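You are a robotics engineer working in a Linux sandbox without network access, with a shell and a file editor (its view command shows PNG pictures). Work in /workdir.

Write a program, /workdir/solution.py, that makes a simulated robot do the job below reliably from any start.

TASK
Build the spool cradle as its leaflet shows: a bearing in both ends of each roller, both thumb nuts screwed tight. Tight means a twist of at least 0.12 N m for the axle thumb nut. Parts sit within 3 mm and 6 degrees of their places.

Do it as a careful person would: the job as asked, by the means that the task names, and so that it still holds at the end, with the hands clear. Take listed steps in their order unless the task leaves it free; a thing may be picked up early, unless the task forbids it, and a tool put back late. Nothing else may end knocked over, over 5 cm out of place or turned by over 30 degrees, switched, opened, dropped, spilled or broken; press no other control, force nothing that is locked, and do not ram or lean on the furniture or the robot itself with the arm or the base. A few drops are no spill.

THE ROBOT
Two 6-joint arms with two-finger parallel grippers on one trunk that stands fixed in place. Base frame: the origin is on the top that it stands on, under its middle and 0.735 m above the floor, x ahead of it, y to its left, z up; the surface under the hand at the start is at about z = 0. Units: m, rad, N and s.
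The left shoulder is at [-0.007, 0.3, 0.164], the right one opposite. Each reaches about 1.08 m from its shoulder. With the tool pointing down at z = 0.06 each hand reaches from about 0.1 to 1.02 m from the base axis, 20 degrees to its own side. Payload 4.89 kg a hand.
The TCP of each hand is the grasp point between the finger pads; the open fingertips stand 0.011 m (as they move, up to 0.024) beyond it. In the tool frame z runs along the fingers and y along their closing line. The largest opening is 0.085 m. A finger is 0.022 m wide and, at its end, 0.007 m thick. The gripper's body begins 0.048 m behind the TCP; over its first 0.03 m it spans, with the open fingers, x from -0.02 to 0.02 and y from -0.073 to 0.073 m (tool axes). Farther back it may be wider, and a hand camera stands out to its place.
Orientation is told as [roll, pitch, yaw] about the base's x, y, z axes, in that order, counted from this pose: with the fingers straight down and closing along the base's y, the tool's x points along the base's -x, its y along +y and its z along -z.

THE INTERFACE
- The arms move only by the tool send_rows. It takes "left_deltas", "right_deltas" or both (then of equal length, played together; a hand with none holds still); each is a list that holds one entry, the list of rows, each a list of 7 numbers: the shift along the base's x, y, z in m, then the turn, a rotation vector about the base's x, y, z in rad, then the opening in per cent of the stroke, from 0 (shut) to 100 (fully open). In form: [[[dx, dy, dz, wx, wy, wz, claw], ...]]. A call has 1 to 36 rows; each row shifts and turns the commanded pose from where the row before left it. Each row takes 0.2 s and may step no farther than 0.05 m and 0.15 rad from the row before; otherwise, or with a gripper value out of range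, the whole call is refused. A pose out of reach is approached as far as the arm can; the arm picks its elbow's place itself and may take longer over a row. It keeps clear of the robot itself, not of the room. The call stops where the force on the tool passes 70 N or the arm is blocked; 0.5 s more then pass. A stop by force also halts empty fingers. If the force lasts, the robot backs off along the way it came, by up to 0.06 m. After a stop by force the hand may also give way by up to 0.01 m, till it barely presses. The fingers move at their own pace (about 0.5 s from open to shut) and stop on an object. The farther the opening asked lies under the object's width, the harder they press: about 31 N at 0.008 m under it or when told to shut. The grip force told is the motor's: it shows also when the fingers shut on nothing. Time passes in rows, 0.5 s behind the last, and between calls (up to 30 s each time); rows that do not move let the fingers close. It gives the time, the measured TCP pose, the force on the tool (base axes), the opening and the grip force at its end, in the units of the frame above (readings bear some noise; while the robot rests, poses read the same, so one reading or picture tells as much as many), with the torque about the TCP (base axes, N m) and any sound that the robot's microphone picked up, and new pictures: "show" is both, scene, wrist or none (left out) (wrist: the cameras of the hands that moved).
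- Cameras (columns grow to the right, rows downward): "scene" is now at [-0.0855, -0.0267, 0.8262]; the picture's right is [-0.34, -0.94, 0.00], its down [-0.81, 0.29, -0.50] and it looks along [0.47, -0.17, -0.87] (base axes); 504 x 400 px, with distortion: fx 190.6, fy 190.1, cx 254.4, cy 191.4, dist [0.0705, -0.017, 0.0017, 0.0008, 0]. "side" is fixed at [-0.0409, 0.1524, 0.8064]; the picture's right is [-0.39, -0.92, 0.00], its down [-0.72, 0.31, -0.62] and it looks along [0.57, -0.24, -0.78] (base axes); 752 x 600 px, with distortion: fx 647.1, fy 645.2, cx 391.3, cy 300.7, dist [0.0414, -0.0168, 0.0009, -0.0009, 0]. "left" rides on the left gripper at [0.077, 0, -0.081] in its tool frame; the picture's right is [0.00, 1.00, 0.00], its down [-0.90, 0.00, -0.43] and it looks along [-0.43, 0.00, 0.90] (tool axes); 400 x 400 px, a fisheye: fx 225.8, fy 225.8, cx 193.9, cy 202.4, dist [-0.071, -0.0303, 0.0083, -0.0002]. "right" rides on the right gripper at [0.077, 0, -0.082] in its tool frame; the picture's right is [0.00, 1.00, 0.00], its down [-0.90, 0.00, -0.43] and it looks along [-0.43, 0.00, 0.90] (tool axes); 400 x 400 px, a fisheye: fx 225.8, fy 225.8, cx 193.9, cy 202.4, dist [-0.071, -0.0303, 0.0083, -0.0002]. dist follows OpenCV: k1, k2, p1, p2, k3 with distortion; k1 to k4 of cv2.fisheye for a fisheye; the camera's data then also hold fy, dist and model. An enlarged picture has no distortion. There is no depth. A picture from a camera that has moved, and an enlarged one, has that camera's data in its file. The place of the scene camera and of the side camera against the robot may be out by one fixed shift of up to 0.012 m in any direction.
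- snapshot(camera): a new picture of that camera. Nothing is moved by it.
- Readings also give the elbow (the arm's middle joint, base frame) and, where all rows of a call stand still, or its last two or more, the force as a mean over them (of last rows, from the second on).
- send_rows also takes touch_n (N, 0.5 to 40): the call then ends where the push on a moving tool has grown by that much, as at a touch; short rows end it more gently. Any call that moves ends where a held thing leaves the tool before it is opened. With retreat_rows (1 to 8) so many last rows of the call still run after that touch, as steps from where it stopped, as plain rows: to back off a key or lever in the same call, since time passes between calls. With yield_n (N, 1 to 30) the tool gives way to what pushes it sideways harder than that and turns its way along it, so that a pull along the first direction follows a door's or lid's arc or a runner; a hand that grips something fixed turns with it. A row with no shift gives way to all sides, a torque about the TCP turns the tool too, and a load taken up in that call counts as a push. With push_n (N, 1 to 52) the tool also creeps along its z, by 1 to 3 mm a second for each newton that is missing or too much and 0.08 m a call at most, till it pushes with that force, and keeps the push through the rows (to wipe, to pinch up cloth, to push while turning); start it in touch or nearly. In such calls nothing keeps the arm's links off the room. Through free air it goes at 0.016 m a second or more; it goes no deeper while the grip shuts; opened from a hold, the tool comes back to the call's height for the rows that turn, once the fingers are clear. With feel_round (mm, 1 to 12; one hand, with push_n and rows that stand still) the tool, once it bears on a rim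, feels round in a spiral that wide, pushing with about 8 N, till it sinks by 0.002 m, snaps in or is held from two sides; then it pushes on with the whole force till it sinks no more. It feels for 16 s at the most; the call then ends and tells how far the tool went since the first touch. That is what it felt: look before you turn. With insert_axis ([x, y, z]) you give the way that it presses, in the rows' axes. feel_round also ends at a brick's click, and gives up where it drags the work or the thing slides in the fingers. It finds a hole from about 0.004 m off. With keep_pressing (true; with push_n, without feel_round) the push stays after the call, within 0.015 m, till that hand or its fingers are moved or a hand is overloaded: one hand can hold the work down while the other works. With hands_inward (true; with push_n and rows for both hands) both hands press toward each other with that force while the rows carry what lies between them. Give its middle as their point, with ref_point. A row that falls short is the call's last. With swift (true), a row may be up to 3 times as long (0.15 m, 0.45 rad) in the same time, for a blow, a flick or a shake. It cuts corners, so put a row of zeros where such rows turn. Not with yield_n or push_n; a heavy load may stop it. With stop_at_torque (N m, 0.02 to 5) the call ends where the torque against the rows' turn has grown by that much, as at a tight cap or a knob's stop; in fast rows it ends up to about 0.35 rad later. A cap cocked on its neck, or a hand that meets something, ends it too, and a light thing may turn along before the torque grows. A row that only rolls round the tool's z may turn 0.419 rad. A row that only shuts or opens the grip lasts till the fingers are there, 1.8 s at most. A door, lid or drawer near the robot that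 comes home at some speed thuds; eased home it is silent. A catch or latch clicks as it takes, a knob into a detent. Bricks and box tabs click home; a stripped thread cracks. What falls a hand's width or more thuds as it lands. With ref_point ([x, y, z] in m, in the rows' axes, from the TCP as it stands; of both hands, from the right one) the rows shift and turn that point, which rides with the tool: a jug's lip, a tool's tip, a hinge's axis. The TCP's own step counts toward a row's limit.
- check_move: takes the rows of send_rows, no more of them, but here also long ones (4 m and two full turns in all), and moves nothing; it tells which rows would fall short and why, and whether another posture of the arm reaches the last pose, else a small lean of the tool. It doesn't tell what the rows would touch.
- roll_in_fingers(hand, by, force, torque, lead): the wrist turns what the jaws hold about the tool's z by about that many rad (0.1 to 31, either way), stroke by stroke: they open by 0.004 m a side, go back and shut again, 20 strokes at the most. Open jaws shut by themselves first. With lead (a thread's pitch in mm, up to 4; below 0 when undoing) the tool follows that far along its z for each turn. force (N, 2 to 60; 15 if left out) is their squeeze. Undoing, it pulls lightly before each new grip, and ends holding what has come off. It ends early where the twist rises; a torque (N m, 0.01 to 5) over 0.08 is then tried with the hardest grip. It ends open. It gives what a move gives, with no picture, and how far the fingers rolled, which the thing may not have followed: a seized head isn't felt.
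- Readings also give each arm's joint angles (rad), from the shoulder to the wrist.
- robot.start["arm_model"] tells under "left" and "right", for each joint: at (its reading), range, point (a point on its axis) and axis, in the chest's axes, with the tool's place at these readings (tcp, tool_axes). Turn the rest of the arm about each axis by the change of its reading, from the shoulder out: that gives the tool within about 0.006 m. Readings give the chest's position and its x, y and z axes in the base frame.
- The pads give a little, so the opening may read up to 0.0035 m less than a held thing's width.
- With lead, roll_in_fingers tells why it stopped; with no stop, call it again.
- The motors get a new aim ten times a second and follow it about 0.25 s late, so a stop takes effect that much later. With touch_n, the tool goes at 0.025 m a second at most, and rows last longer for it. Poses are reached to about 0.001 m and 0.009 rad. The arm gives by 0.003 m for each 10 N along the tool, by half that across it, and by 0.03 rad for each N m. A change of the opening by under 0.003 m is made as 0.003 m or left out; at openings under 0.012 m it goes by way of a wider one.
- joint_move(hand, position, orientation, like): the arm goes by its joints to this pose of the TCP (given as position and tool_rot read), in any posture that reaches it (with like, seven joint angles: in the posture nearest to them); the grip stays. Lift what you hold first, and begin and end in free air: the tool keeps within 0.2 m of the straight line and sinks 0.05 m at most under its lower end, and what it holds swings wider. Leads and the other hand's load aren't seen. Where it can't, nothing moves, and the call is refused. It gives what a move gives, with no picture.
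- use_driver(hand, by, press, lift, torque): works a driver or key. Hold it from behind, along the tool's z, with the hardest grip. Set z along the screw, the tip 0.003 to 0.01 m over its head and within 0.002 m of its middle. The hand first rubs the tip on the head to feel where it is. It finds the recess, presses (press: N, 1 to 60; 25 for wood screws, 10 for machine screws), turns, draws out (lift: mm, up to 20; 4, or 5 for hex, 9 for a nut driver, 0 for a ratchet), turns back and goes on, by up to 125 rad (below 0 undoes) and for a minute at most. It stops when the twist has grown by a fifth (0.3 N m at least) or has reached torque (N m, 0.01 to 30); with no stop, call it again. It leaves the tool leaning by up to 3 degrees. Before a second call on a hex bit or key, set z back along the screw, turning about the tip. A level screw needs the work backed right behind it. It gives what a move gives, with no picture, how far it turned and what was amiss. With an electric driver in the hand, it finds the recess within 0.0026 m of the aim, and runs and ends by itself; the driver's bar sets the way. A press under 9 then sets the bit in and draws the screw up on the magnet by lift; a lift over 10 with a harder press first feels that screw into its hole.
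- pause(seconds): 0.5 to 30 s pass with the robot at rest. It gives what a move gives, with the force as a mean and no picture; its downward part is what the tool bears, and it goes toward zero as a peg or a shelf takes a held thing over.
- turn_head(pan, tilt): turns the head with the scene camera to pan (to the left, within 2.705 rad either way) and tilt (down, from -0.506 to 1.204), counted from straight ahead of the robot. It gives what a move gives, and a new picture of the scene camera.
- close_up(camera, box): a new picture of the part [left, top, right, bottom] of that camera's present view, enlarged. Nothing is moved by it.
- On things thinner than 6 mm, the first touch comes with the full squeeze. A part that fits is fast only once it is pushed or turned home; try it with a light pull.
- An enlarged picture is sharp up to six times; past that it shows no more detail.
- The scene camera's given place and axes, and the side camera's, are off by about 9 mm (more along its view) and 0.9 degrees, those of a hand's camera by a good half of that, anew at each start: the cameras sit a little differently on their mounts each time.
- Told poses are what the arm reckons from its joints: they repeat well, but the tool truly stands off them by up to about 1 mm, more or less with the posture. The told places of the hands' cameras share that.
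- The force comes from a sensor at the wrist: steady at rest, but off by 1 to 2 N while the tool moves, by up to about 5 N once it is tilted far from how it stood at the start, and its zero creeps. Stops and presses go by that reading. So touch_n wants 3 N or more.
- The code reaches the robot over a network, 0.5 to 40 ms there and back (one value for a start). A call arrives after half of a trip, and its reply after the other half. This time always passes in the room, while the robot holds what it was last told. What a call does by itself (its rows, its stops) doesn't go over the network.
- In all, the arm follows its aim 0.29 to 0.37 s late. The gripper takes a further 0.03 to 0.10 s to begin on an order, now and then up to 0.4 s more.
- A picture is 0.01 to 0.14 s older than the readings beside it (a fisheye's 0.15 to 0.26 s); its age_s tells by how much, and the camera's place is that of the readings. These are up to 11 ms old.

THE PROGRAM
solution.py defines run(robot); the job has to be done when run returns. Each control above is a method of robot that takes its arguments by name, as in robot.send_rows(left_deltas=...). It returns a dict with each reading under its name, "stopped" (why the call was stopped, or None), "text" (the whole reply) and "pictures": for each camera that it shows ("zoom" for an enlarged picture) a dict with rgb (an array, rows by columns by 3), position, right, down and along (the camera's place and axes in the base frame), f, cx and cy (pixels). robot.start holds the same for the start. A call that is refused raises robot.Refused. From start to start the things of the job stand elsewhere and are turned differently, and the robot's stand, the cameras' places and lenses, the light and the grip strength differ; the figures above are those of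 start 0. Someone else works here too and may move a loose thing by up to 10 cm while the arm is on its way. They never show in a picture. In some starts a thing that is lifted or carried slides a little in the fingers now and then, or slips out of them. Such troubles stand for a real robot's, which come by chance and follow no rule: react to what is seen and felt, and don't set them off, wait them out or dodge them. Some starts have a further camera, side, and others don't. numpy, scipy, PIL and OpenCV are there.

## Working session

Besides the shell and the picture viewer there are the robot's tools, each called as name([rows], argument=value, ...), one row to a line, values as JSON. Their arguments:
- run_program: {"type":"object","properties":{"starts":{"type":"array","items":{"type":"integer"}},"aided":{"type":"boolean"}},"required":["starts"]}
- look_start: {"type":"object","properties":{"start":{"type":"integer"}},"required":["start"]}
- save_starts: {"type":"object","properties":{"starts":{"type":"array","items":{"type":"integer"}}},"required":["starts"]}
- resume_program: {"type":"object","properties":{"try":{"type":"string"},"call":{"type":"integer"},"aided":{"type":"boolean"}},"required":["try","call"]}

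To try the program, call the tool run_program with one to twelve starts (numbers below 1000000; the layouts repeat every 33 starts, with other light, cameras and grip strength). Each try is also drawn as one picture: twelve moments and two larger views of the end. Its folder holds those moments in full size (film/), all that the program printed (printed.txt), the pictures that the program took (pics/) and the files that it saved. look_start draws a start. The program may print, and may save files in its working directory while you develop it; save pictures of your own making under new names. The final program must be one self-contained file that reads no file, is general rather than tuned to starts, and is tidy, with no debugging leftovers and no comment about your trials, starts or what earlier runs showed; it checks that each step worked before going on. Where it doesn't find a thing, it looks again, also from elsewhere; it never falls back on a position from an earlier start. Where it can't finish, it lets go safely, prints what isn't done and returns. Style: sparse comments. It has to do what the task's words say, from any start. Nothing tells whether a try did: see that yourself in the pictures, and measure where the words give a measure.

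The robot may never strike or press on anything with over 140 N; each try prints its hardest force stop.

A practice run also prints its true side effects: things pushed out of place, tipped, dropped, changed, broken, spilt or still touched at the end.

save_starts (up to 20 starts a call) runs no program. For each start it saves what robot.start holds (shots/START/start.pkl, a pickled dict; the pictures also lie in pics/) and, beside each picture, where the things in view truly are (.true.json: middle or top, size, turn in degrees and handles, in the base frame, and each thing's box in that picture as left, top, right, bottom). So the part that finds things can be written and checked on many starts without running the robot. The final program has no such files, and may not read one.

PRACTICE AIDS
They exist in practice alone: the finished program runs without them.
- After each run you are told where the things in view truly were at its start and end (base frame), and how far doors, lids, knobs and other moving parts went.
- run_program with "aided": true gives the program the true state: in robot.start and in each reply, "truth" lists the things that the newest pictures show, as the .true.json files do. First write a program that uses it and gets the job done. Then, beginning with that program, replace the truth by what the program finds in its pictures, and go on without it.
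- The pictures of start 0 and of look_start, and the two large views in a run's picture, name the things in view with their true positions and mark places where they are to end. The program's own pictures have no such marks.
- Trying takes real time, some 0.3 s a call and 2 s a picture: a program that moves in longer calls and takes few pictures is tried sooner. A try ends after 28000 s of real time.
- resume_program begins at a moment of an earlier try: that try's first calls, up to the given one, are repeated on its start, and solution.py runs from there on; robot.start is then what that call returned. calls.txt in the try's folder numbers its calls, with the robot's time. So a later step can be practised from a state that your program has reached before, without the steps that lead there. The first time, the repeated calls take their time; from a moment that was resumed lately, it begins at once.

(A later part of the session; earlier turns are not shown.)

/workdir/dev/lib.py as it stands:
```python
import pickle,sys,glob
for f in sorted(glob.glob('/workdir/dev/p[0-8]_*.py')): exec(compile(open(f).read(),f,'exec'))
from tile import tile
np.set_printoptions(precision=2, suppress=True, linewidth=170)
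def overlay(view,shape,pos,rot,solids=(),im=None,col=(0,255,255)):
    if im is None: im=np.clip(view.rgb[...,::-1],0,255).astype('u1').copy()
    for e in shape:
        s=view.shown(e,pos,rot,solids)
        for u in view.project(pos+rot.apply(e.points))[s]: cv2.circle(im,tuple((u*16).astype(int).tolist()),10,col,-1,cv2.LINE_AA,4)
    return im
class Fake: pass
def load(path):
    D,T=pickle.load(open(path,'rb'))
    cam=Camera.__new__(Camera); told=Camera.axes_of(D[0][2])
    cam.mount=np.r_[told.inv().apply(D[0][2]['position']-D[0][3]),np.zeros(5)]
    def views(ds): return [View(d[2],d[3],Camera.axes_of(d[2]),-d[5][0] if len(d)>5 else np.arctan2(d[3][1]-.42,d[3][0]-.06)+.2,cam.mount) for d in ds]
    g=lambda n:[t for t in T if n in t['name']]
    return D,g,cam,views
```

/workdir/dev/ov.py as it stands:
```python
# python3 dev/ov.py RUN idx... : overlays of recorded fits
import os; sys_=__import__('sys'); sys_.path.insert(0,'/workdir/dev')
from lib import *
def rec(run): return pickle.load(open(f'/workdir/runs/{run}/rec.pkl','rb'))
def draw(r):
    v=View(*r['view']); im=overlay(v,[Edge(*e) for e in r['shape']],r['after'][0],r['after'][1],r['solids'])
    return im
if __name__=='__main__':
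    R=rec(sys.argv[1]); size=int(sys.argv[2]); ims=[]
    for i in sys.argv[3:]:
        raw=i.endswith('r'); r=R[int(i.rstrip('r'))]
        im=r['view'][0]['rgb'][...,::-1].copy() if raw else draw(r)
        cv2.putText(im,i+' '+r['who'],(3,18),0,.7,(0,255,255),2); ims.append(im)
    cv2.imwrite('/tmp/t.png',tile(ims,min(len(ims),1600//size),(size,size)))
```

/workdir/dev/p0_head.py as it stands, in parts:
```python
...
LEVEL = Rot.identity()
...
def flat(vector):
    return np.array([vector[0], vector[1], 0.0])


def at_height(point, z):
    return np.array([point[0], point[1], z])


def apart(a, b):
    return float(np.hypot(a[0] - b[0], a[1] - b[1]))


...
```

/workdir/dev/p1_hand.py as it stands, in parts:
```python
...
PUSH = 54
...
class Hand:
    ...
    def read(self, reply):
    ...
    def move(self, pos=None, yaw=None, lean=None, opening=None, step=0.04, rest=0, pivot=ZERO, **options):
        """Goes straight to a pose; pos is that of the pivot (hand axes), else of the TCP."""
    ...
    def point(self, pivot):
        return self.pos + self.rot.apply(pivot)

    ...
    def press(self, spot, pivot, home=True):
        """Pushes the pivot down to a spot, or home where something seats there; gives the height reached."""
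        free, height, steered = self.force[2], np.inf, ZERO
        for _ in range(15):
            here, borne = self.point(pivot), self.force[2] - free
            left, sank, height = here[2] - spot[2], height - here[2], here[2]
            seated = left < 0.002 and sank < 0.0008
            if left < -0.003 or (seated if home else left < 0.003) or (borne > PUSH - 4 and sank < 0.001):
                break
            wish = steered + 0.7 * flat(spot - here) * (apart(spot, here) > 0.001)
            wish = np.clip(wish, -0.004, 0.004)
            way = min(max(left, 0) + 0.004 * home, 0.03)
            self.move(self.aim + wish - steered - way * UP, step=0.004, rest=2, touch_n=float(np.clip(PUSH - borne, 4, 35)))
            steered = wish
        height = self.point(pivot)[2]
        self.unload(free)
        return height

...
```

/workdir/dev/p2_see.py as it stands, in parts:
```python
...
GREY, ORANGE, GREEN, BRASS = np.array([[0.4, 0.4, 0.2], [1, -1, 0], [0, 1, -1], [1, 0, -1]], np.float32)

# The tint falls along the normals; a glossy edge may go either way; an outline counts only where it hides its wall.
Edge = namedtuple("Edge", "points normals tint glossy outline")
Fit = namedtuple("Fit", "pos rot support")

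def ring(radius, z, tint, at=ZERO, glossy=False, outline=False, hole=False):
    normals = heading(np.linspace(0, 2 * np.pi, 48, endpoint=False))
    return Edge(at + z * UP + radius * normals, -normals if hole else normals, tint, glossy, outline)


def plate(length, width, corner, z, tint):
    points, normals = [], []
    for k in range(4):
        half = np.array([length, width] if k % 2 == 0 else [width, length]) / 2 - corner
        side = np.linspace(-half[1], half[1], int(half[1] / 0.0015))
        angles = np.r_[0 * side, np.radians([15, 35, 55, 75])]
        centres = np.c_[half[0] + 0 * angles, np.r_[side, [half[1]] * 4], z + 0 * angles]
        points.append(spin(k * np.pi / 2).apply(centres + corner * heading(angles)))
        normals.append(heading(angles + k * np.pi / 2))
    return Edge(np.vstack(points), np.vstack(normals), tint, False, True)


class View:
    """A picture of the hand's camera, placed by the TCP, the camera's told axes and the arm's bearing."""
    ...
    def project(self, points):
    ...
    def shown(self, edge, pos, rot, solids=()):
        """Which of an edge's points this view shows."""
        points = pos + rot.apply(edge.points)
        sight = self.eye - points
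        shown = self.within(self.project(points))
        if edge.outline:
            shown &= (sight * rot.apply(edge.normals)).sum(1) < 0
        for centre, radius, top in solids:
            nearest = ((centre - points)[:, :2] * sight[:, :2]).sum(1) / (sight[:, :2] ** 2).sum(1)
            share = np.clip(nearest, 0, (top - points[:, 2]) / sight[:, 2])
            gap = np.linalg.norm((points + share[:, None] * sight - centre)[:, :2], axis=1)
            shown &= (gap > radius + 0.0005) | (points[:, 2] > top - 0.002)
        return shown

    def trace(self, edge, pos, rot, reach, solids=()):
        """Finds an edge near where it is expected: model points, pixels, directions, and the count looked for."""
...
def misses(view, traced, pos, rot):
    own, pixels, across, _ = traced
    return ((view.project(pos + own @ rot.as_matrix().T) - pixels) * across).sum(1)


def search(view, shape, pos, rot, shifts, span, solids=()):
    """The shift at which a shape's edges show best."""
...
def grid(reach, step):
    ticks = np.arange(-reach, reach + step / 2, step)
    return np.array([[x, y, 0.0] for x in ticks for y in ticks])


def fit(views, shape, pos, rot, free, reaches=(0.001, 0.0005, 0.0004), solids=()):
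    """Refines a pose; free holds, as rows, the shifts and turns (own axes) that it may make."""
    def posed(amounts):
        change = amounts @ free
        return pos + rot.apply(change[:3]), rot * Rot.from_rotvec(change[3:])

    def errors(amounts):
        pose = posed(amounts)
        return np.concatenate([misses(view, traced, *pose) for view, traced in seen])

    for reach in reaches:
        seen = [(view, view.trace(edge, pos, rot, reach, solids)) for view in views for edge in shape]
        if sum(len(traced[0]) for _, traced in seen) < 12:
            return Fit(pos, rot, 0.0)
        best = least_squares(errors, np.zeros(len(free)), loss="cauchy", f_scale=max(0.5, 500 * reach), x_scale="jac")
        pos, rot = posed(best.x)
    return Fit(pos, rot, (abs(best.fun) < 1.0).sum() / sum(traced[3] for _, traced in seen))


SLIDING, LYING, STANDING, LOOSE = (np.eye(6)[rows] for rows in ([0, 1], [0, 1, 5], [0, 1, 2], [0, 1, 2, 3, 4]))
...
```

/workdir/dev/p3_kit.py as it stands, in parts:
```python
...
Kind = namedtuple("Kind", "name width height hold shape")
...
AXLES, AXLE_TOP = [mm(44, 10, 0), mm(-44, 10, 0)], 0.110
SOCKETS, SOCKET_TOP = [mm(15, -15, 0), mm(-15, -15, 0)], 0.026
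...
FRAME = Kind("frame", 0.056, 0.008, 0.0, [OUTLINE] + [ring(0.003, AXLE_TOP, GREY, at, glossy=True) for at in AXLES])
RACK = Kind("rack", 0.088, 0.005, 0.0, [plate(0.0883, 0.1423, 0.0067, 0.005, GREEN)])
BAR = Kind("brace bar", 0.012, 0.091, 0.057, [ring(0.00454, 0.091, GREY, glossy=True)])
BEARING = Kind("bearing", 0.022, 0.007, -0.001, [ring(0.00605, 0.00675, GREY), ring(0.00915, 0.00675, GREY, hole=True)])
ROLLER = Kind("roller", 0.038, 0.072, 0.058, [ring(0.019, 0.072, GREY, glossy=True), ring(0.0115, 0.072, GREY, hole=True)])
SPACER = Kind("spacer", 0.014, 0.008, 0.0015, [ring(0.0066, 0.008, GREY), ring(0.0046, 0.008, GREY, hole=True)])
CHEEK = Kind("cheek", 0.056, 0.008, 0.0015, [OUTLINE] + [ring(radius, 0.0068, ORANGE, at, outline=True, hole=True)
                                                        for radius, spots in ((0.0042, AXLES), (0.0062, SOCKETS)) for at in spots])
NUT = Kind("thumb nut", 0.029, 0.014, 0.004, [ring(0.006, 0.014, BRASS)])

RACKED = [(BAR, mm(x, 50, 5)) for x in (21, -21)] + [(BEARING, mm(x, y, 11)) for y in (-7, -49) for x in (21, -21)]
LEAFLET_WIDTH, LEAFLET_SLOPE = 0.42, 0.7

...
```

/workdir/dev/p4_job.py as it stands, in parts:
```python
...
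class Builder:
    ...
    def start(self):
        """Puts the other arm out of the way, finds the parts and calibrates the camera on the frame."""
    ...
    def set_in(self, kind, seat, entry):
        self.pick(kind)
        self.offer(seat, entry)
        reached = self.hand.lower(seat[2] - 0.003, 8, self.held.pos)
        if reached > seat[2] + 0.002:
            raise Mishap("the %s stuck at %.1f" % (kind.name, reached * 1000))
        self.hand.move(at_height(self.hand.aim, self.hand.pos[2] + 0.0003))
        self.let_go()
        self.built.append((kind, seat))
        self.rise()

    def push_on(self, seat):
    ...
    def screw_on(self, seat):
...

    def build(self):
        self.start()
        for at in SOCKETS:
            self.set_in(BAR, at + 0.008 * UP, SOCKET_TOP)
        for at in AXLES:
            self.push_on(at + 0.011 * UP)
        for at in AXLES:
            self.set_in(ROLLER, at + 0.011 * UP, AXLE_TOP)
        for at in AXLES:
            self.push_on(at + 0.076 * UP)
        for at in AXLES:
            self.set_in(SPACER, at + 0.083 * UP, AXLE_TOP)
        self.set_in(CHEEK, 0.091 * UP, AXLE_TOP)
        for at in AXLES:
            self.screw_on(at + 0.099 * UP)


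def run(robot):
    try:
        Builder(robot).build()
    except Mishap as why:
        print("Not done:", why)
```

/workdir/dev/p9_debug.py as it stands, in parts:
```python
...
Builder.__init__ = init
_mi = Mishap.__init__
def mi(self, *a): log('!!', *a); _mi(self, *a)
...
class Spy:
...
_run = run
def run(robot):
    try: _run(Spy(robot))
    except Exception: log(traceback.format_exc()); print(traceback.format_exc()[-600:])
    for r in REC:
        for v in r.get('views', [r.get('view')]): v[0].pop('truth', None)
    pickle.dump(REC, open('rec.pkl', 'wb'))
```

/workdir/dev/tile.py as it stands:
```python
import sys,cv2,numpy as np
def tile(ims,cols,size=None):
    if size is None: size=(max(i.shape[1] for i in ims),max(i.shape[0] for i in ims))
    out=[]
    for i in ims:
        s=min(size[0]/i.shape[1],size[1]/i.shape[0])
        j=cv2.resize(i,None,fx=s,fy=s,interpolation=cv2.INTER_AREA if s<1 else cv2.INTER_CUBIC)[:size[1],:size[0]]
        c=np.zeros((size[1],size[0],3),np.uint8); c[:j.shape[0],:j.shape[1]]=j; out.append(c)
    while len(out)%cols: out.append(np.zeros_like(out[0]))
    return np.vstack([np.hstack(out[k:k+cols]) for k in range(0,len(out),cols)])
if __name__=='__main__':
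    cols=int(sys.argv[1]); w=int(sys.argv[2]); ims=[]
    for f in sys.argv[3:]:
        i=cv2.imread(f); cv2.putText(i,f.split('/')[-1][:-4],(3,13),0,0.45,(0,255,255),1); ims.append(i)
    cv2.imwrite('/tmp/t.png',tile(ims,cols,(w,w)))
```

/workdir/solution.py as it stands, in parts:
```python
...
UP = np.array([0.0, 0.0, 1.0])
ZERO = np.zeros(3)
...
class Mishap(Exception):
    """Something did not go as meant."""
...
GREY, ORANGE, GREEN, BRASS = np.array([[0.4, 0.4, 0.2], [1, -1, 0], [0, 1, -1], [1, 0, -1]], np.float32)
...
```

View /tmp/t.png

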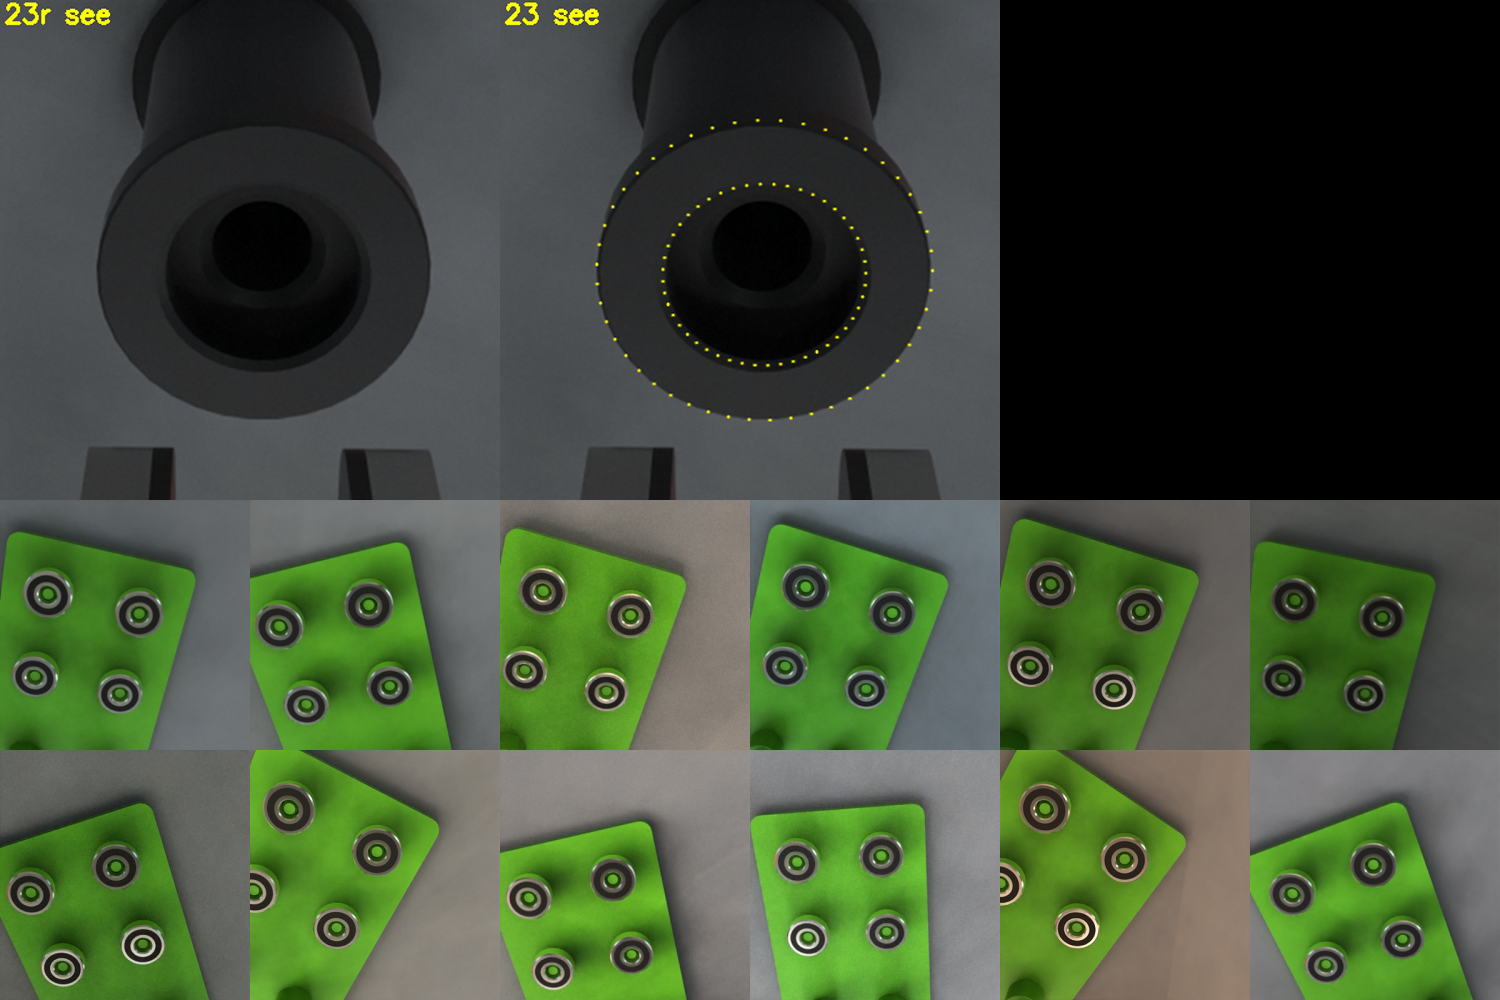

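```bash
cd /workdir/dev; cat > t10.py <<'E'
from lib import *
rows={'roller':[],'spacer':[],'nut':[]}
for f in sorted(glob.glob('/workdir/runs/009_start*/data.pkl')):
    D,g,cam,views=load(f)
    for n,w,z,r in (('roller','flanged',.072,.026),('spacer','spacer',.008,.016),('nut','nut',.014,.022)):
        ds=[d for d in D if d[0]==n and min(apart(d[1],t['centre']) for t in g(w))<.01]
        d=ds[0]; v=views([d])[0]; c=at_height(d[1],z)
        kind={'roller':ROLLER,'spacer':SPACER,'nut':NUT}[n]
        p=flat(c)+search(v,kind.shape,flat(c),LEVEL,grid(.012,.0006),.0006)
        u=v.project(at_height(p,z)); s=np.linalg.norm(v.project(at_height(p,z)+[r,0,0])-u)
        im=cv2.getRectSubPix(d[2]['rgb'][...,::-1].copy(),(int(2*s),int(2*s)),tuple(map(float,u)))
        if n=='roller': im=(255*(im/255)**.6).astype('u1')
        rows[n].append(im)
cv2.imwrite('/tmp/t.png',tile(sum(rows.values(),[]),6,(230,230)))
E
python3 t10.py
```

```text
(no output)
```

View /tmp/t.png

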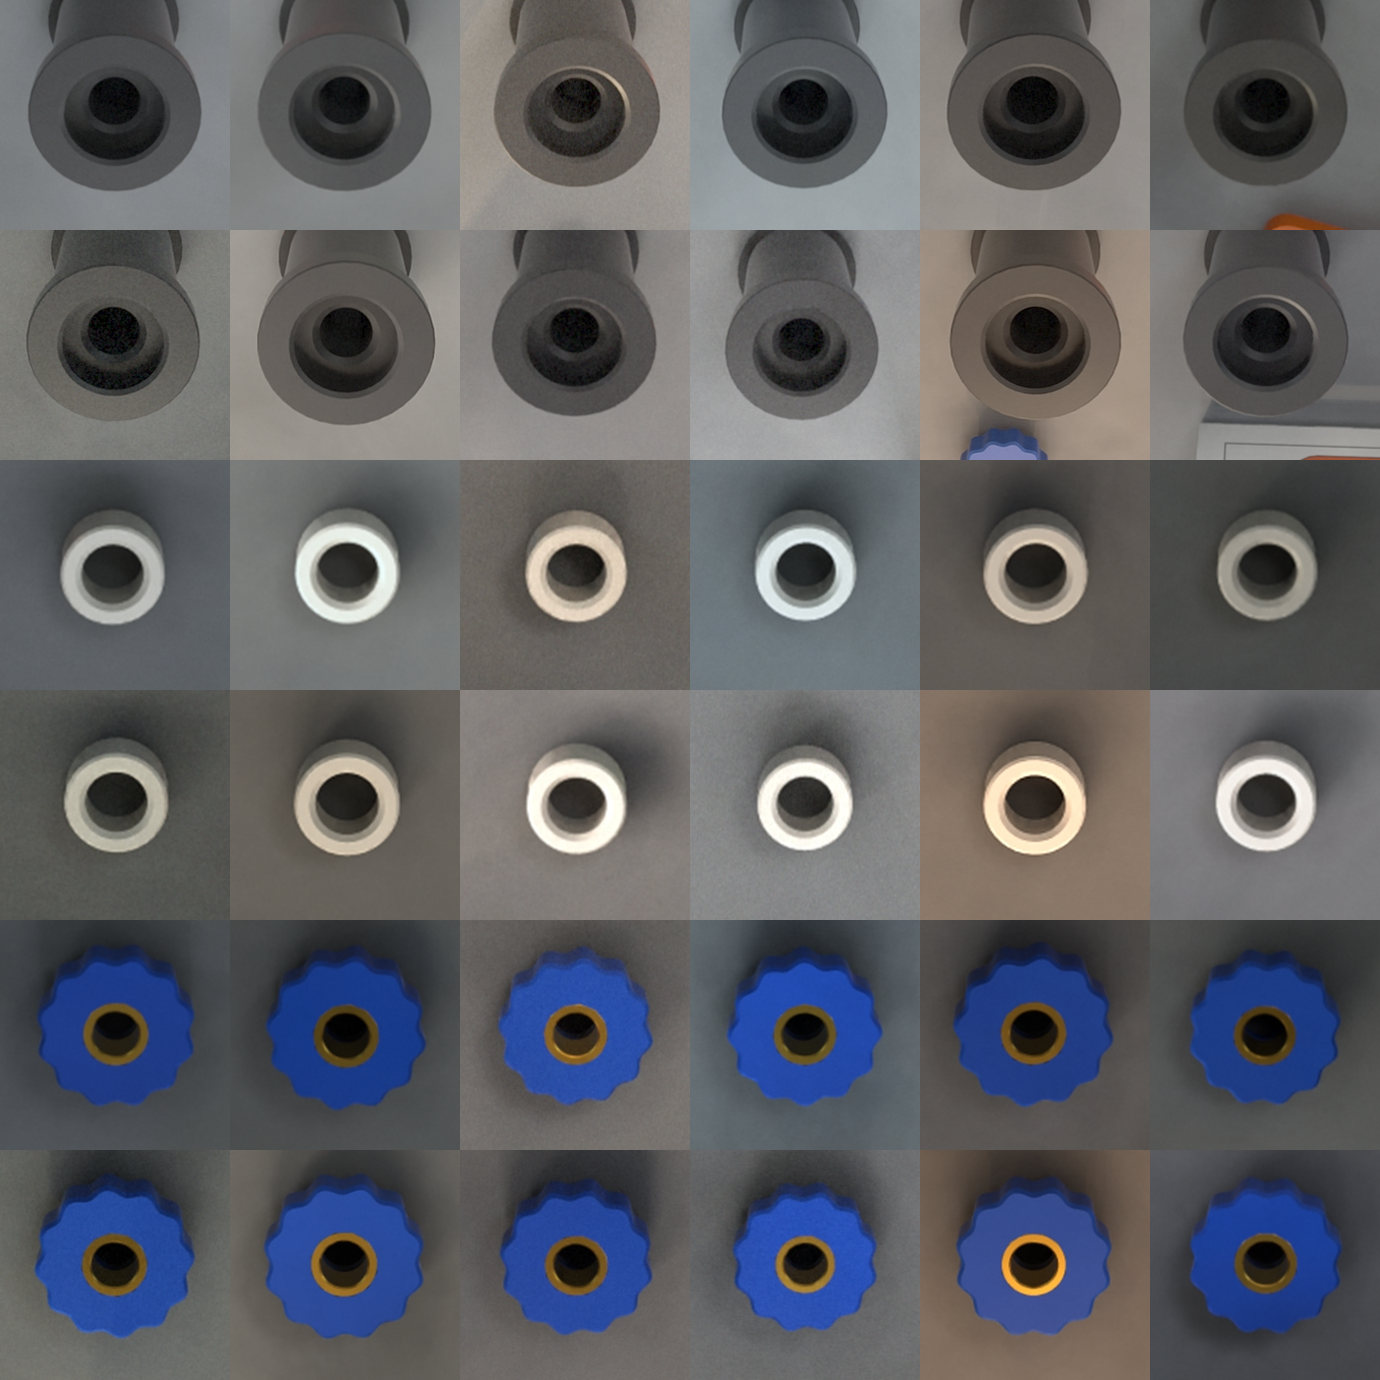

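```bash
cd /workdir/dev; python3 - <<'E'
s=open('p2_see.py').read()
s=s.replace('''# The tint falls along the normals; a glossy edge may go either way; an outline counts only where it hides its wall.
Edge = namedtuple("Edge", "points normals tint glossy outline")''','''NEAR, FAR = 1, -1

# The tint falls along the normals, or goes either way at a glossy edge. With a side, only that half of it shows.
Edge = namedtuple("Edge", "points normals tint glossy side")''')
s=s.replace('glossy=False, outline=False, hole=False','glossy=False, side=0, hole=False').replace('tint, glossy, outline)','tint, glossy, side)')
s=s.replace('np.vstack(normals), tint, False, True)','np.vstack(normals), tint, False, FAR)')
s=s.replace('''        if edge.outline:
            shown &= (sight * rot.apply(edge.normals)).sum(1) < 0
''','''        if edge.side:
            facing = (sight * rot.apply(edge.normals)).sum(1) / np.linalg.norm(sight[:, :2], axis=1)
            shown &= facing > 0.4 if edge.side == NEAR else facing < 0
''')
s=s.replace('''    return Fit(pos, rot, (abs(best.fun) < 1.0).sum()''','''    close = max(1.0, 0.0002 * views[0].picture["f"] / np.linalg.norm(pos - views[0].eye))
    return Fit(pos, rot, (abs(best.fun) < close).sum()''')
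open('p2_see.py','w').write(s)
s=open('p3_kit.py').read()
s=s.replace('at, outline=True, hole=True','at, side=FAR, hole=True')
a=s.index('ROLLER = '); b=s.index('CHEEK = ')
s=s[:a]+'''ROLLER = Kind("roller", 0.038, 0.072, 0.058, [
    ring(0.019, 0.0715, GREY, glossy=True, side=FAR), ring(0.0185, 0.072, GREY, side=NEAR),
    ring(0.011, 0.071, GREY, hole=True), ring(0.019, 0.0005, GREY, glossy=True, side=NEAR)])
SPACER = Kind("spacer", 0.014, 0.008, 0.0015, [
    ring(0.007, 0.0075, GREY, glossy=True, side=FAR), ring(0.0065, 0.008, GREY, side=NEAR), ring(0.0042, 0.007, GREY, hole=True)])
'''+s[b:]
open('p3_kit.py','w').write(s)
E
cat > t10.py <<'E'
from lib import *
from ov import rec
def offs(v,kind,pos,rot):
    out=[]
    for e in kind.shape:
        own,pix,ac,n=v.trace(e,pos,rot,0.0004)
        if n==0 or len(own)==0: out.append('   --   '); continue
        nn=e.normals[[np.linalg.norm(e.points-o,axis=1).argmin() for o in own]]
        P=pos+rot.apply(own); sc=((v.project(P+1e-4*rot.apply(nn))-v.project(P))*ac).sum(1)/1e-4
        m=-misses(v,(own,pix,ac,n),pos,rot)/sc*1e3
        out.append('%5.2f/%.2f(%d%%)'%(np.median(m),np.median(abs(m-np.median(m))),100*len(own)/n))
    return ' '.join(out)
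if __name__=='__main__':
  r=rec('015_start1')[23]; v=View(*r['view']); f=fit([v],ROLLER.shape,r['after'][0],LEVEL,SLIDING); print(f.support,offs(v,ROLLER,f.pos,f.rot))
  for n,w,kind in (('roller','flanged',ROLLER),('spacer','spacer',SPACER),('nut','nut',NUT)):
    for f in sorted(glob.glob('/workdir/runs/009_start*/data.pkl')):
        D,g,cam,views=load(f)
        ds=[d for d in D if d[0]==n and min(apart(d[1],t['centre']) for t in g(w))<.01]
        d=ds[0]; v=views([d])[0]; c=flat(d[1])
        p=c+search(v,kind.shape,c,LEVEL,grid(.012,.0006),.0006)
        F=fit([v],kind.shape,p,LEVEL,STANDING,(.0015,.001,.0005,.0004))
        print(n,'z %5.1f sup %.2f'%(F.pos[2]*1e3,F.support),offs(v,kind,F.pos,F.rot))
E
python3 t10.py
```

```text
0.6111111111111112 -0.01/0.02(100%) -0.00/0.03(100%) -0.17/0.03(95%)    --   
roller z   5.6 sup 0.91 -0.05/0.03(100%) -0.08/0.07(100%) -0.15/0.03(100%)  0.02/0.36(85%)
roller z   6.1 sup 0.85 -0.06/0.02(100%) -0.04/0.03(85%) -0.15/0.04(91%) -0.03/0.27(100%)
roller z  -0.8 sup 0.77 -0.12/0.08(100%) -0.24/0.10(64%) -0.13/0.08(100%)  0.03/0.02(78%)
roller z  -1.6 sup 0.87 -0.05/0.03(100%) -0.02/0.04(100%) -0.15/0.04(100%) -0.46/0.11(42%)
roller z   5.8 sup 0.92 -0.05/0.04(100%) -0.09/0.04(100%) -0.15/0.03(100%)  0.10/0.31(60%)
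roller z  -3.9 sup 0.87 -0.05/0.06(100%)  0.05/0.03(92%) -0.14/0.09(89%) -0.14/0.10(100%)
roller z   6.4 sup 0.91 -0.06/0.03(100%) -0.04/0.03(100%) -0.13/0.02(91%) -0.01/0.21(100%)
roller z   9.8 sup 0.81 -0.03/0.03(100%)  0.06/0.02(100%) -0.17/0.03(85%) -0.31/0.10(100%)
roller z  -3.0 sup 0.87 -0.06/0.05(100%) -0.03/0.09(85%) -0.14/0.03(97%) -0.32/0.23(64%)
roller z  -9.6 sup 0.41 -0.13/0.11(78%)  0.10/0.00(7%) -0.15/0.20(83%)  0.19/0.29(71%)
roller z   4.1 sup 0.91 -0.10/0.03(96%) -0.18/0.02(100%) -0.09/0.03(100%)  0.23/0.09(85%)
roller z  -3.4 sup 0.70 -0.03/0.08(96%) -0.01/0.03(100%) -0.16/0.11(97%) -0.45/0.08(100%)
spacer z   6.5 sup 0.94 -0.02/0.02(100%)  0.16/0.02(75%) -0.01/0.02(100%)
spacer z   6.8 sup 0.89 -0.01/0.02(100%)  0.18/0.01(52%) -0.00/0.01(100%)
spacer z  -1.1 sup 0.83 -0.02/0.01(100%)  0.19/0.00(6%) -0.02/0.02(100%)
spacer z  -0.9 sup 0.94 -0.01/0.01(100%)  0.15/0.02(82%)  0.01/0.01(100%)
spacer z   7.3 sup 0.98 -0.02/0.01(100%)  0.07/0.01(88%)  0.01/0.03(100%)
spacer z  -3.9 sup 0.82  0.01/0.02(100%)  0.28/0.02(18%)  0.00/0.01(100%)
spacer z   7.5 sup 0.99 -0.03/0.01(100%)  0.08/0.02(93%)  0.00/0.03(100%)
spacer z  11.5 sup 0.98 -0.03/0.01(100%)  0.07/0.01(88%) -0.00/0.03(100%)
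spacer z  -2.6 sup 0.82 -0.00/0.02(100%)  0.23/0.00(50%) -0.01/0.02(100%)
spacer z -14.0 sup 0.86 -0.01/0.01(100%)  0.21/0.01(68%)  0.00/0.01(100%)
spacer z   4.7 sup 0.98 -0.02/0.01(100%)  0.09/0.01(88%) -0.01/0.02(100%)
spacer z  -2.2 sup 0.96 -0.01/0.01(100%)  0.15/0.01(76%)  0.01/0.02(100%)
nut z   7.3 sup 1.00 -0.01/0.02(100%)
nut z   7.8 sup 1.00 -0.00/0.02(100%)
nut z   0.3 sup 1.00 -0.00/0.02(100%)
nut z  -0.1 sup 1.00 -0.00/0.02(100%)
nut z   7.3 sup 1.00 -0.00/0.02(100%)
nut z  -2.9 sup 1.00 -0.01/0.01(100%)
nut z   7.3 sup 1.00 -0.01/0.02(100%)
nut z  11.5 sup 1.00 -0.01/0.01(100%)
nut z  -0.8 sup 1.00 -0.00/0.03(100%)
nut z -12.9 sup 1.00  0.00/0.02(100%)
nut z   4.3 sup 1.00 -0.00/0.01(100%)
nut z  -1.1 sup 1.00 -0.00/0.02(100%)
```

```bash
cd /workdir/dev; python3 - <<'E'
s=open('p3_kit.py').read()
s=s.replace("ring(0.011, 0.071, GREY, hole=True), ring(0.019, 0.0005, GREY, glossy=True, side=NEAR)])","ring(0.01087, 0.071, GREY, hole=True), ring(0.019, 0.0005, -GREY, side=NEAR)])")
s=s.replace("ring(0.0065, 0.008, GREY, side=NEAR)","ring(0.00663, 0.008, GREY, side=NEAR)").replace("ring(0.006, 0.014, BRASS)","ring(0.00603, 0.014, BRASS)")
s=s.replace('''LEAFLET_WIDTH, LEAFLET''','''STEPS = [(kind, at + z * UP) for kind, spots, z in (
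    (BAR, SOCKETS, 0.008), (BEARING, AXLES, 0.011), (ROLLER, AXLES, 0.011), (BEARING, AXLES, 0.076),
    (SPACER, AXLES, 0.083), (CHEEK, [ZERO], 0.091), (NUT, AXLES, 0.099)) for at in spots]
LEAFLET_WIDTH, LEAFLET''')
open('p3_kit.py','w').write(s)
s=open('p1_hand.py').read()
s=s.replace('''        free, height, steered = self.force[2], np.inf, ZERO
''','''        free, height = self.force[2], np.inf
''')
a=s.index('            wish = steered'); b=s.index('        height = self.point(pivot)[2]\n        self.unload')
s=s[:a]+'''            way = min(max(left, 0) + 0.004 * home, 0.03)
            self.move(self.aim - way * UP, step=0.004, rest=2, touch_n=float(np.clip(PUSH - borne, 4, 35)))
'''+s[b:]
open('p1_hand.py','w').write(s)
s=open('p4_job.py').read()
a=s.index('    def build(self)'); b=s.index('def run(robot)')
s=s[:a]+'''    def mount(self, kind, seat):
        if kind is BEARING:
            self.push_on(seat)
        elif kind is NUT:
            self.screw_on(seat)
        else:
            self.set_in(kind, seat, SOCKET_TOP if kind is BAR else AXLE_TOP)

    def build(self):
        self.start()
        while len(self.built) < len(STEPS):
            self.mount(*STEPS[len(self.built)])


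'''+s[b:]
s=s.replace("if reached > seat[2] + 0.002:","if abs(reached - seat[2]) > 0.002:")
open('p4_job.py','w').write(s)
s=open('p9_debug.py').read()
s=s.replace("_mi = Mishap.__init__",'''import io, os
KINDS = {k.name: k for k in (FRAME, RACK, BAR, BEARING, ROLLER, SPACER, CHEEK, NUT)}
class Pk(pickle.Pickler):
    def persistent_id(self, o):
        if isinstance(o, Kind): return ('kind', o.name)
        if isinstance(o, Spy): return ('robot',)
        if isinstance(o, type) and o.__name__ in ('Part', 'Hand', 'Camera', 'Builder', 'Fit', 'View', 'Edge'): return ('class', o.__name__)
class Unpk(pickle.Unpickler):
    def persistent_load(self, p): return KINDS[p[1]] if p[0] == 'kind' else STATE['robot'] if p[0] == 'robot' else globals()[p[1]]
_mount = Builder.mount
def mount(self, *a):
    if not self.held: Pk(open('state_%d.pkl' % STATE['calls'], 'wb')).dump(self.__dict__)
    return _mount(self, *a)
Builder.mount = mount
RESUME = None
if RESUME:
    def init(self, robot):
        STATE['builder'] = self; STATE['calls'] = RESUME[1]
        self.__dict__.update(Unpk(open('/workdir/runs/%s/state_%d.pkl' % RESUME, 'rb')).load())
    Builder.__init__ = init; Builder.start = lambda self: None
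_mi = Mishap.__init__''')
s=s.replace("    try: _run(Spy(robot))","    STATE['robot'] = Spy(robot)\n    try: _run(STATE['robot'])")
open('p9_debug.py','w').write(s)
E
cat > mk.sh <<'E'
cd /workdir
if [ "$1" = final ]; then cat dev/p[0-8]_*.py > solution.py; else cat dev/p[0-9]_*.py > solution.py; fi
if [ -n "$2" ]; then sed -i "s/^RESUME = None/RESUME = ('$1', $2)/" solution.py; fi
python3 -m py_compile solution.py; wc -l solution.py
E
sh mk.sh
```

```text
1022 solution.py
```

run_program(starts=[1], aided=true)

```text
start 1: the program ran to its end; ended at 374 s after 268 calls; force stops 0; side effects: cr spacer1 is still touched; picture: runs/016_start1/film.png
truly, at the start (base frame, m): cradle frame middle [0.456, -0.16, 0.055], turned -135.0 degrees; sealed roller bearing middle [0.656, 0.012, 0.015], turned 168.0 degrees; sealed roller bearing middle [0.615, 0.021, 0.015], turned 168.0 degrees; sealed roller bearing middle [0.647, -0.029, 0.015], turned 168.0 degrees; sealed roller bearing middle [0.606, -0.02, 0.015], turned 168.0 degrees; flanged roller middle [0.333, -0.108, 0.036], turned -117.0 degrees; axle spacer middle [0.567, -0.17, 0.004], turned -30.0 degrees; brace bar middle [0.635, -0.083, 0.051], turned 168.0 degrees; flanged roller middle [0.312, -0.028, 0.036], turned 169.0 degrees; axle spacer middle [0.167, -0.181, 0.004], turned 98.0 degrees; brace bar middle [0.594, -0.075, 0.051], turned 168.0 degrees; cradle cheek middle [0.436, -0.027, 0.004], turned -173.0 degrees; axle thumb nut middle [0.179, -0.058, 0.007], turned 76.0 degrees; axle thumb nut middle [0.253, -0.206, 0.007], turned 168.0 degrees; spool cradle leaflet middle [0.404, -0.403, 0.133], turned 164.0 degrees; bearing rack middle [0.625, -0.031, 0.011],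 turned 168.0 degrees
truly, at the end (base frame, m): cradle frame middle [0.458, -0.165, 0.055], turned -135.0 degrees; sealed roller bearing middle [0.497, -0.141, 0.08], turned 116.0 degrees; sealed roller bearing middle [0.434, -0.203, 0.08], turned 129.0 degrees; sealed roller bearing middle [0.496, -0.141, 0.015], turned 105.0 degrees; sealed roller bearing middle [0.434, -0.203, 0.015], turned 126.0 degrees; flanged roller middle [0.434, -0.203, 0.047], turned -114.0 degrees; axle spacer middle [0.567, -0.17, 0.004], turned -30.0 degrees; brace bar middle [0.458, -0.144, 0.054], turned 111.0 degrees; flanged roller middle [0.497, -0.141, 0.047], turned -111.0 degrees; axle spacer middle [0.434, -0.203, 0.107], turned 176.0 degrees; brace bar middle [0.437, -0.165, 0.054], turned 80.0 degrees; cradle cheek middle [0.436, -0.027, 0.004], turned -173.0 degrees; axle thumb nut middle [0.179, -0.058, 0.007], turned 76.0 degrees; axle thumb nut middle [0.253, -0.206, 0.007], turned 168.0 degrees; spool cradle leaflet middle [0.404, -0.403, 0.133], turned 164.0 degrees; bearing rack middle [0.625, -0.031, 0.011], turned 168.0 degrees
Not done: the hand did not get through (out of reach)
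```

```bash
cd /workdir; awk '/>> set_in roller/{p=1} p' runs/016_start1/log.txt | cut -c1-190 | grep -v -e "see_held ->" -e "see_frame -" -e " settle "; ls runs/016_start1 | tr '\n' ' '
```

```text
[144] >> set_in roller [44. 10. 11.] 0.1100
[144]    roomiest [ 331.  -107.    80.3] .. 0.0500 [57] -> [-1.6248, 0.0388] 
[146]      fit 23 see moved [0.  0.3 0. ] [0. 0. 0.] support 0.52 
[149]    lower 0.0803 5 -> 0.0797 pos [ 332.4 -108.4   79.7] aim [ 332.2 -107.9   80. ] F [-0.2  0.1  0.6] open 50.4 
[150]      fit 24 see moved [-0.  -0.1  0. ] [0. 0. 0.] support 0.66 
[154]      fit 25 see_held moved [-0.5 -0.   0.3] [-0.3  0.3 -0. ] support 0.64 ('hand [  0.9  -0.5 -79.9] z 0.3', [([0.333, -0.108, 0.036], 0)])
[154]    roomiest [ 430.7 -199.5   90.9] .. 0.0460 [55] -> [-1.6017, 0.0220] 
[157]      fit 26 see_frame moved [0.2 1.  0. ] [ 0.   0.  -0.3] support 0.91 
[160]      fit 27 see_held moved [-0.7  0.   0.4] [-0.3  0.4  0. ] support 0.65 ('hand [  0.9  -0.7 -80. ] z 113.6', [([0.433, -0.2, 0.15], 0)])
[163]    lower 0.0080 8 [  0.4  -0.  -80.1] -> 0.0112 pos [ 432.  -199.7   91.3] aim [ 431.7 -199.    91.3] F [-1.  -0.1  0.7] open 37.6 stopped in row
[166] >> set_in roller [-44.  10.  11.] 0.1100
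[166]    roomiest [310.  -28.   80.3] .. 0.0500 [57] -> [-1.5549, 0.0522] 
[168]      fit 28 see moved [ 0.1 -0.2  0. ] [0. 0. 0.] support 0.55 
[171]    lower 0.0803 5 -> 0.0811 pos [311.4 -28.2  81.1] aim [311.3 -27.5  80.9] F [-0.8 -0.1  0.3] open 50.4 
[172]      fit 29 see moved [ 0.  -0.1  0. ] [0. 0. 0.] support 0.69 
[176]      fit 30 see_held moved [0.  0.3 0.7] [-0.3 -0.1 -0. ] support 0.64 ('hand [  0.2   0.  -80.1] z 0.2', [([0.312, -0.028, 0.036], 0)])
[176]    roomiest [ 494.4 -137.7   91.1] .. 0.0460 [55] -> [-0.1661, 0.0164] 
[179]      fit 31 see_frame moved [-0.7 -0.1  0. ] [ 0.   0.  -0.1] support 0.78 
[182]      fit 32 see_held moved [-0.6  0.1  2. ] [-0.1 -1.1 -0. ] support 0.64 ('hand [ -0.3  -0.  -78.6] z 115.6', [([0.495, -0.138, 0.15], 0)])
[184]    lower 0.0080 8 [ -1.7  -0.  -78.6] -> 0.0126 pos [ 496.8 -138.9   91.2] aim [ 496.6 -138.1   91.2] F [-1.  -0.8  1. ] open 36.8 stopped in row
[187] >> push_on [44. 10. 76.]
[187]    roomiest [611.6  20.3  33.7] .. 0.0340 [57] -> [-0.9241, 0.0060] 
[190]      fit 33 see moved [0.1 0.1 0. ] [0. 0. 0.] support 1.00 
[193]    lower 0.0337 5 -> 0.0339 pos [615.2  20.3  33.9] aim [614.8  21.   33.8] F [-0.8  0.3  0.7] open 33.5 
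[194]      fit 34 see moved [ 0.4 -0.1  0. ] [0. 0. 0.] support 1.00 
[198]      fit 35 see_held moved [-1.2  1.5  2.4] [-0.4 -0.5 -0. ] support 1.00 ('hand [ -0.5  -0.1 -22.4] z 11.4', [([0.615, 0.021, 0.015], 0)])
[198]    roomiest [ 431.9 -199.4  117.4] .. 0.0300 [54] -> [-1.6003, 0.0241] 
[201]      fit 36 see_frame moved [-0.3  1.   0. ] [ 0.   0.  -0.2] support 0.60 
[204]      fit 37 see_held moved [-0.1 -0.2 -0.2] [-0.6 -0.1 -0. ] support 1.00 ('hand [ -0.4  -0.1 -22.6] z 113.9', [([0.433, -0.198, 0.117], 0)])
[206]    lower 0.0980 13 [ -0.4  -0.  -22.6] -> 0.1067 pos [ 432.5 -200.2  129.3] aim [ 432.5 -199.8  129.3] F [-1.   0.1  0.8] open 22.0 stopped in row
[215]        m {'step': 0.004, 'rest': 2, 'touch_n': 35.0} pos [ 433.4 -200.1  130.1] aim [ 432.5 -199.3  113.7] F [-5.   5.5 33. ] open 13.7  T [120.  70.  60.]
[216]        m {'step': 0.004, 'rest': 2, 'touch_n': 20.4} pos [ 433.2 -200.2  107.6] aim [ 432.5 -199.3  107.6] F [-1.1 -0.1  3.7] open 12.7 stopped in row T [ -10. -130.  -10.]
[217]        m {'step': 0.004, 'rest': 2, 'touch_n': 35.0} pos [ 433.2 -200.3  107.4] aim [ 432.5 -199.3  102.7] F [-2.5  1.8 13. ] open 12.7  T [ 30. -60.  10.]
[218]    press [ 432.5 -199.3   83. ] [ -0.   -0.  -23.7] -> 0.0837 pos [ 433.2 -200.2  110.6] aim [ 433.2 -200.2  110.6] F [-0.9  0.3  0.2] open 12.7 
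[219] >> push_on [-44.  10.  76.]
[219]    roomiest [652.7  11.6  33.7] .. 0.0340 [57] -> [-1.6965, 0.0060] 
[221]      fit 38 see moved [0.1 0.  0. ] [0. 0. 0.] support 1.00 
[224]    lower 0.0337 5 -> 0.0338 pos [656.1  11.3  33.8] aim [655.8  11.6  33.6] F [-0.8 -0.2  0.2] open 33.5 
[225]      fit 39 see moved [-0.3  0.3  0. ] [0. 0. 0.] support 1.00 
[228]      fit 40 see_held moved [-0.1 -0.2 -0.1] [ 0.1 -0.3  0. ] support 1.00 ('hand [ -0.4  -0.  -22.5] z 11.4', [([0.657, 0.012, 0.015], 0)])
[228]    roomiest [ 495.6 -138.   117.5] .. 0.0300 [54] -> [-2.5216, 0.0154] 
[231]      fit 41 see_frame moved [-0.3  0.7  0. ] [0.  0.  0.4] support 0.63 
[234]      fit 42 see_held moved [2.  1.5 3. ] [-0.2 -0.2 -0. ] support 1.00 ('hand [ -0.4  -0.1 -22.5] z 114.4', [([0.498, -0.138, 0.118], 0)])
[236]    lower 0.0980 13 [ -0.4  -0.  -22.5] -> 0.1060 pos [ 496.  -138.9  128.5] aim [ 495.8 -138.3  128.5] F [-0.6 -0.1 -1. ] open 21.6 stopped in row
[245]        m {'step': 0.004, 'rest': 2, 'touch_n': 35.0} pos [ 496.1 -138.6  126.2] aim [ 496.1 -138.1  113.7] F [-3.6  1.6 25. ] open 10.0  T [ 10. -90.   0.]
[246]        m {'step': 0.004, 'rest': 2, 'touch_n': 29.3} pos [ 496.5 -138.8  107.5] aim [ 496.1 -138.1   90.2] F [-4.7  2.9 35.2] open 10.0  T [190. 130.   0.]
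[247]        m {'step': 0.004, 'rest': 2, 'touch_n': 19.099999999999994} pos [ 496.7 -139.   107.4] aim [ 496.1 -138.1   85.4] F [-6.1  4.1 45.4] open 10.0  T [290. 220. -30.]
[248]      @ send_rows {} ['stopped in row 5 (left hand): the held thing left the tool; the commanded pose is now the measured one'] [0.4958, -0.1376, 0.1076] [-0.8, -0.5, 0.4] [0.08, -0.17,
[248]    press [ 496.1 -138.1   83. ] [ -0.   -0.  -23.7] -> 0.0837 pos [ 495.8 -137.6  107.6] aim [ 495.8 -137.6  107.6] F [-0.8 -0.5  0.4] open 13.3 stopped in row
[249] >> set_in spacer [44. 10. 83.] 0.1100
[249]    roomiest [ 165.  -180.    25.2] .. 0.0260 [57] -> [-2.9800, 0.0176] 
[251]      fit 43 see moved [-0.2 -0.1  0. ] [0. 0. 0.] support 0.82 
[254]    lower 0.0252 5 -> 0.0253 pos [ 166.1 -180.4   25.3] aim [ 166.  -180.7   25. ] F [-1.  -0.3  0.7] open 26.4 
[255]      fit 44 see moved [-0.5 -0.1  0. ] [0. 0. 0.] support 0.78 
[258]      fit 45 see_held moved [-5.  -1.  -4.5] [-2.5  9.5  0.3] support 0.64 ('hand [  5.    0.2 -29.9] z -4.5', [([0.167, -0.181, 0.004], 0)])
[258]    roomiest [ 433.4 -199.8  112.9] .. 0.0220 [53] -> [-1.5992, 0.0227] 
[261]      fit 46 see_frame moved [0.6 0.3 0. ] [ 0.   0.  -0.5] support 0.78 
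[264]      fit 47 see_held moved [0.3 1.  0.7] [ 3.7 -2.6  0.4] support 0.48 ('hand [ -2.5   0.3 -19.7] z 124.1', [([0.434, -0.201, 0.122], 0)])
[268] !! the hand did not get through (out of reach)
calls.txt film film.png log.txt pics printed.txt rec.pkl solution.py state_109.pkl state_144.pkl state_166.pkl state_187.pkl state_219.pkl state_249.pkl state_31.pkl state_51.pkl state_71.pkl 
```

```bash
cd /workdir/dev; python3 ov.py 016_start1 400 44 45r 45 47 23 25r 25 32
```

```text
(no output)
```

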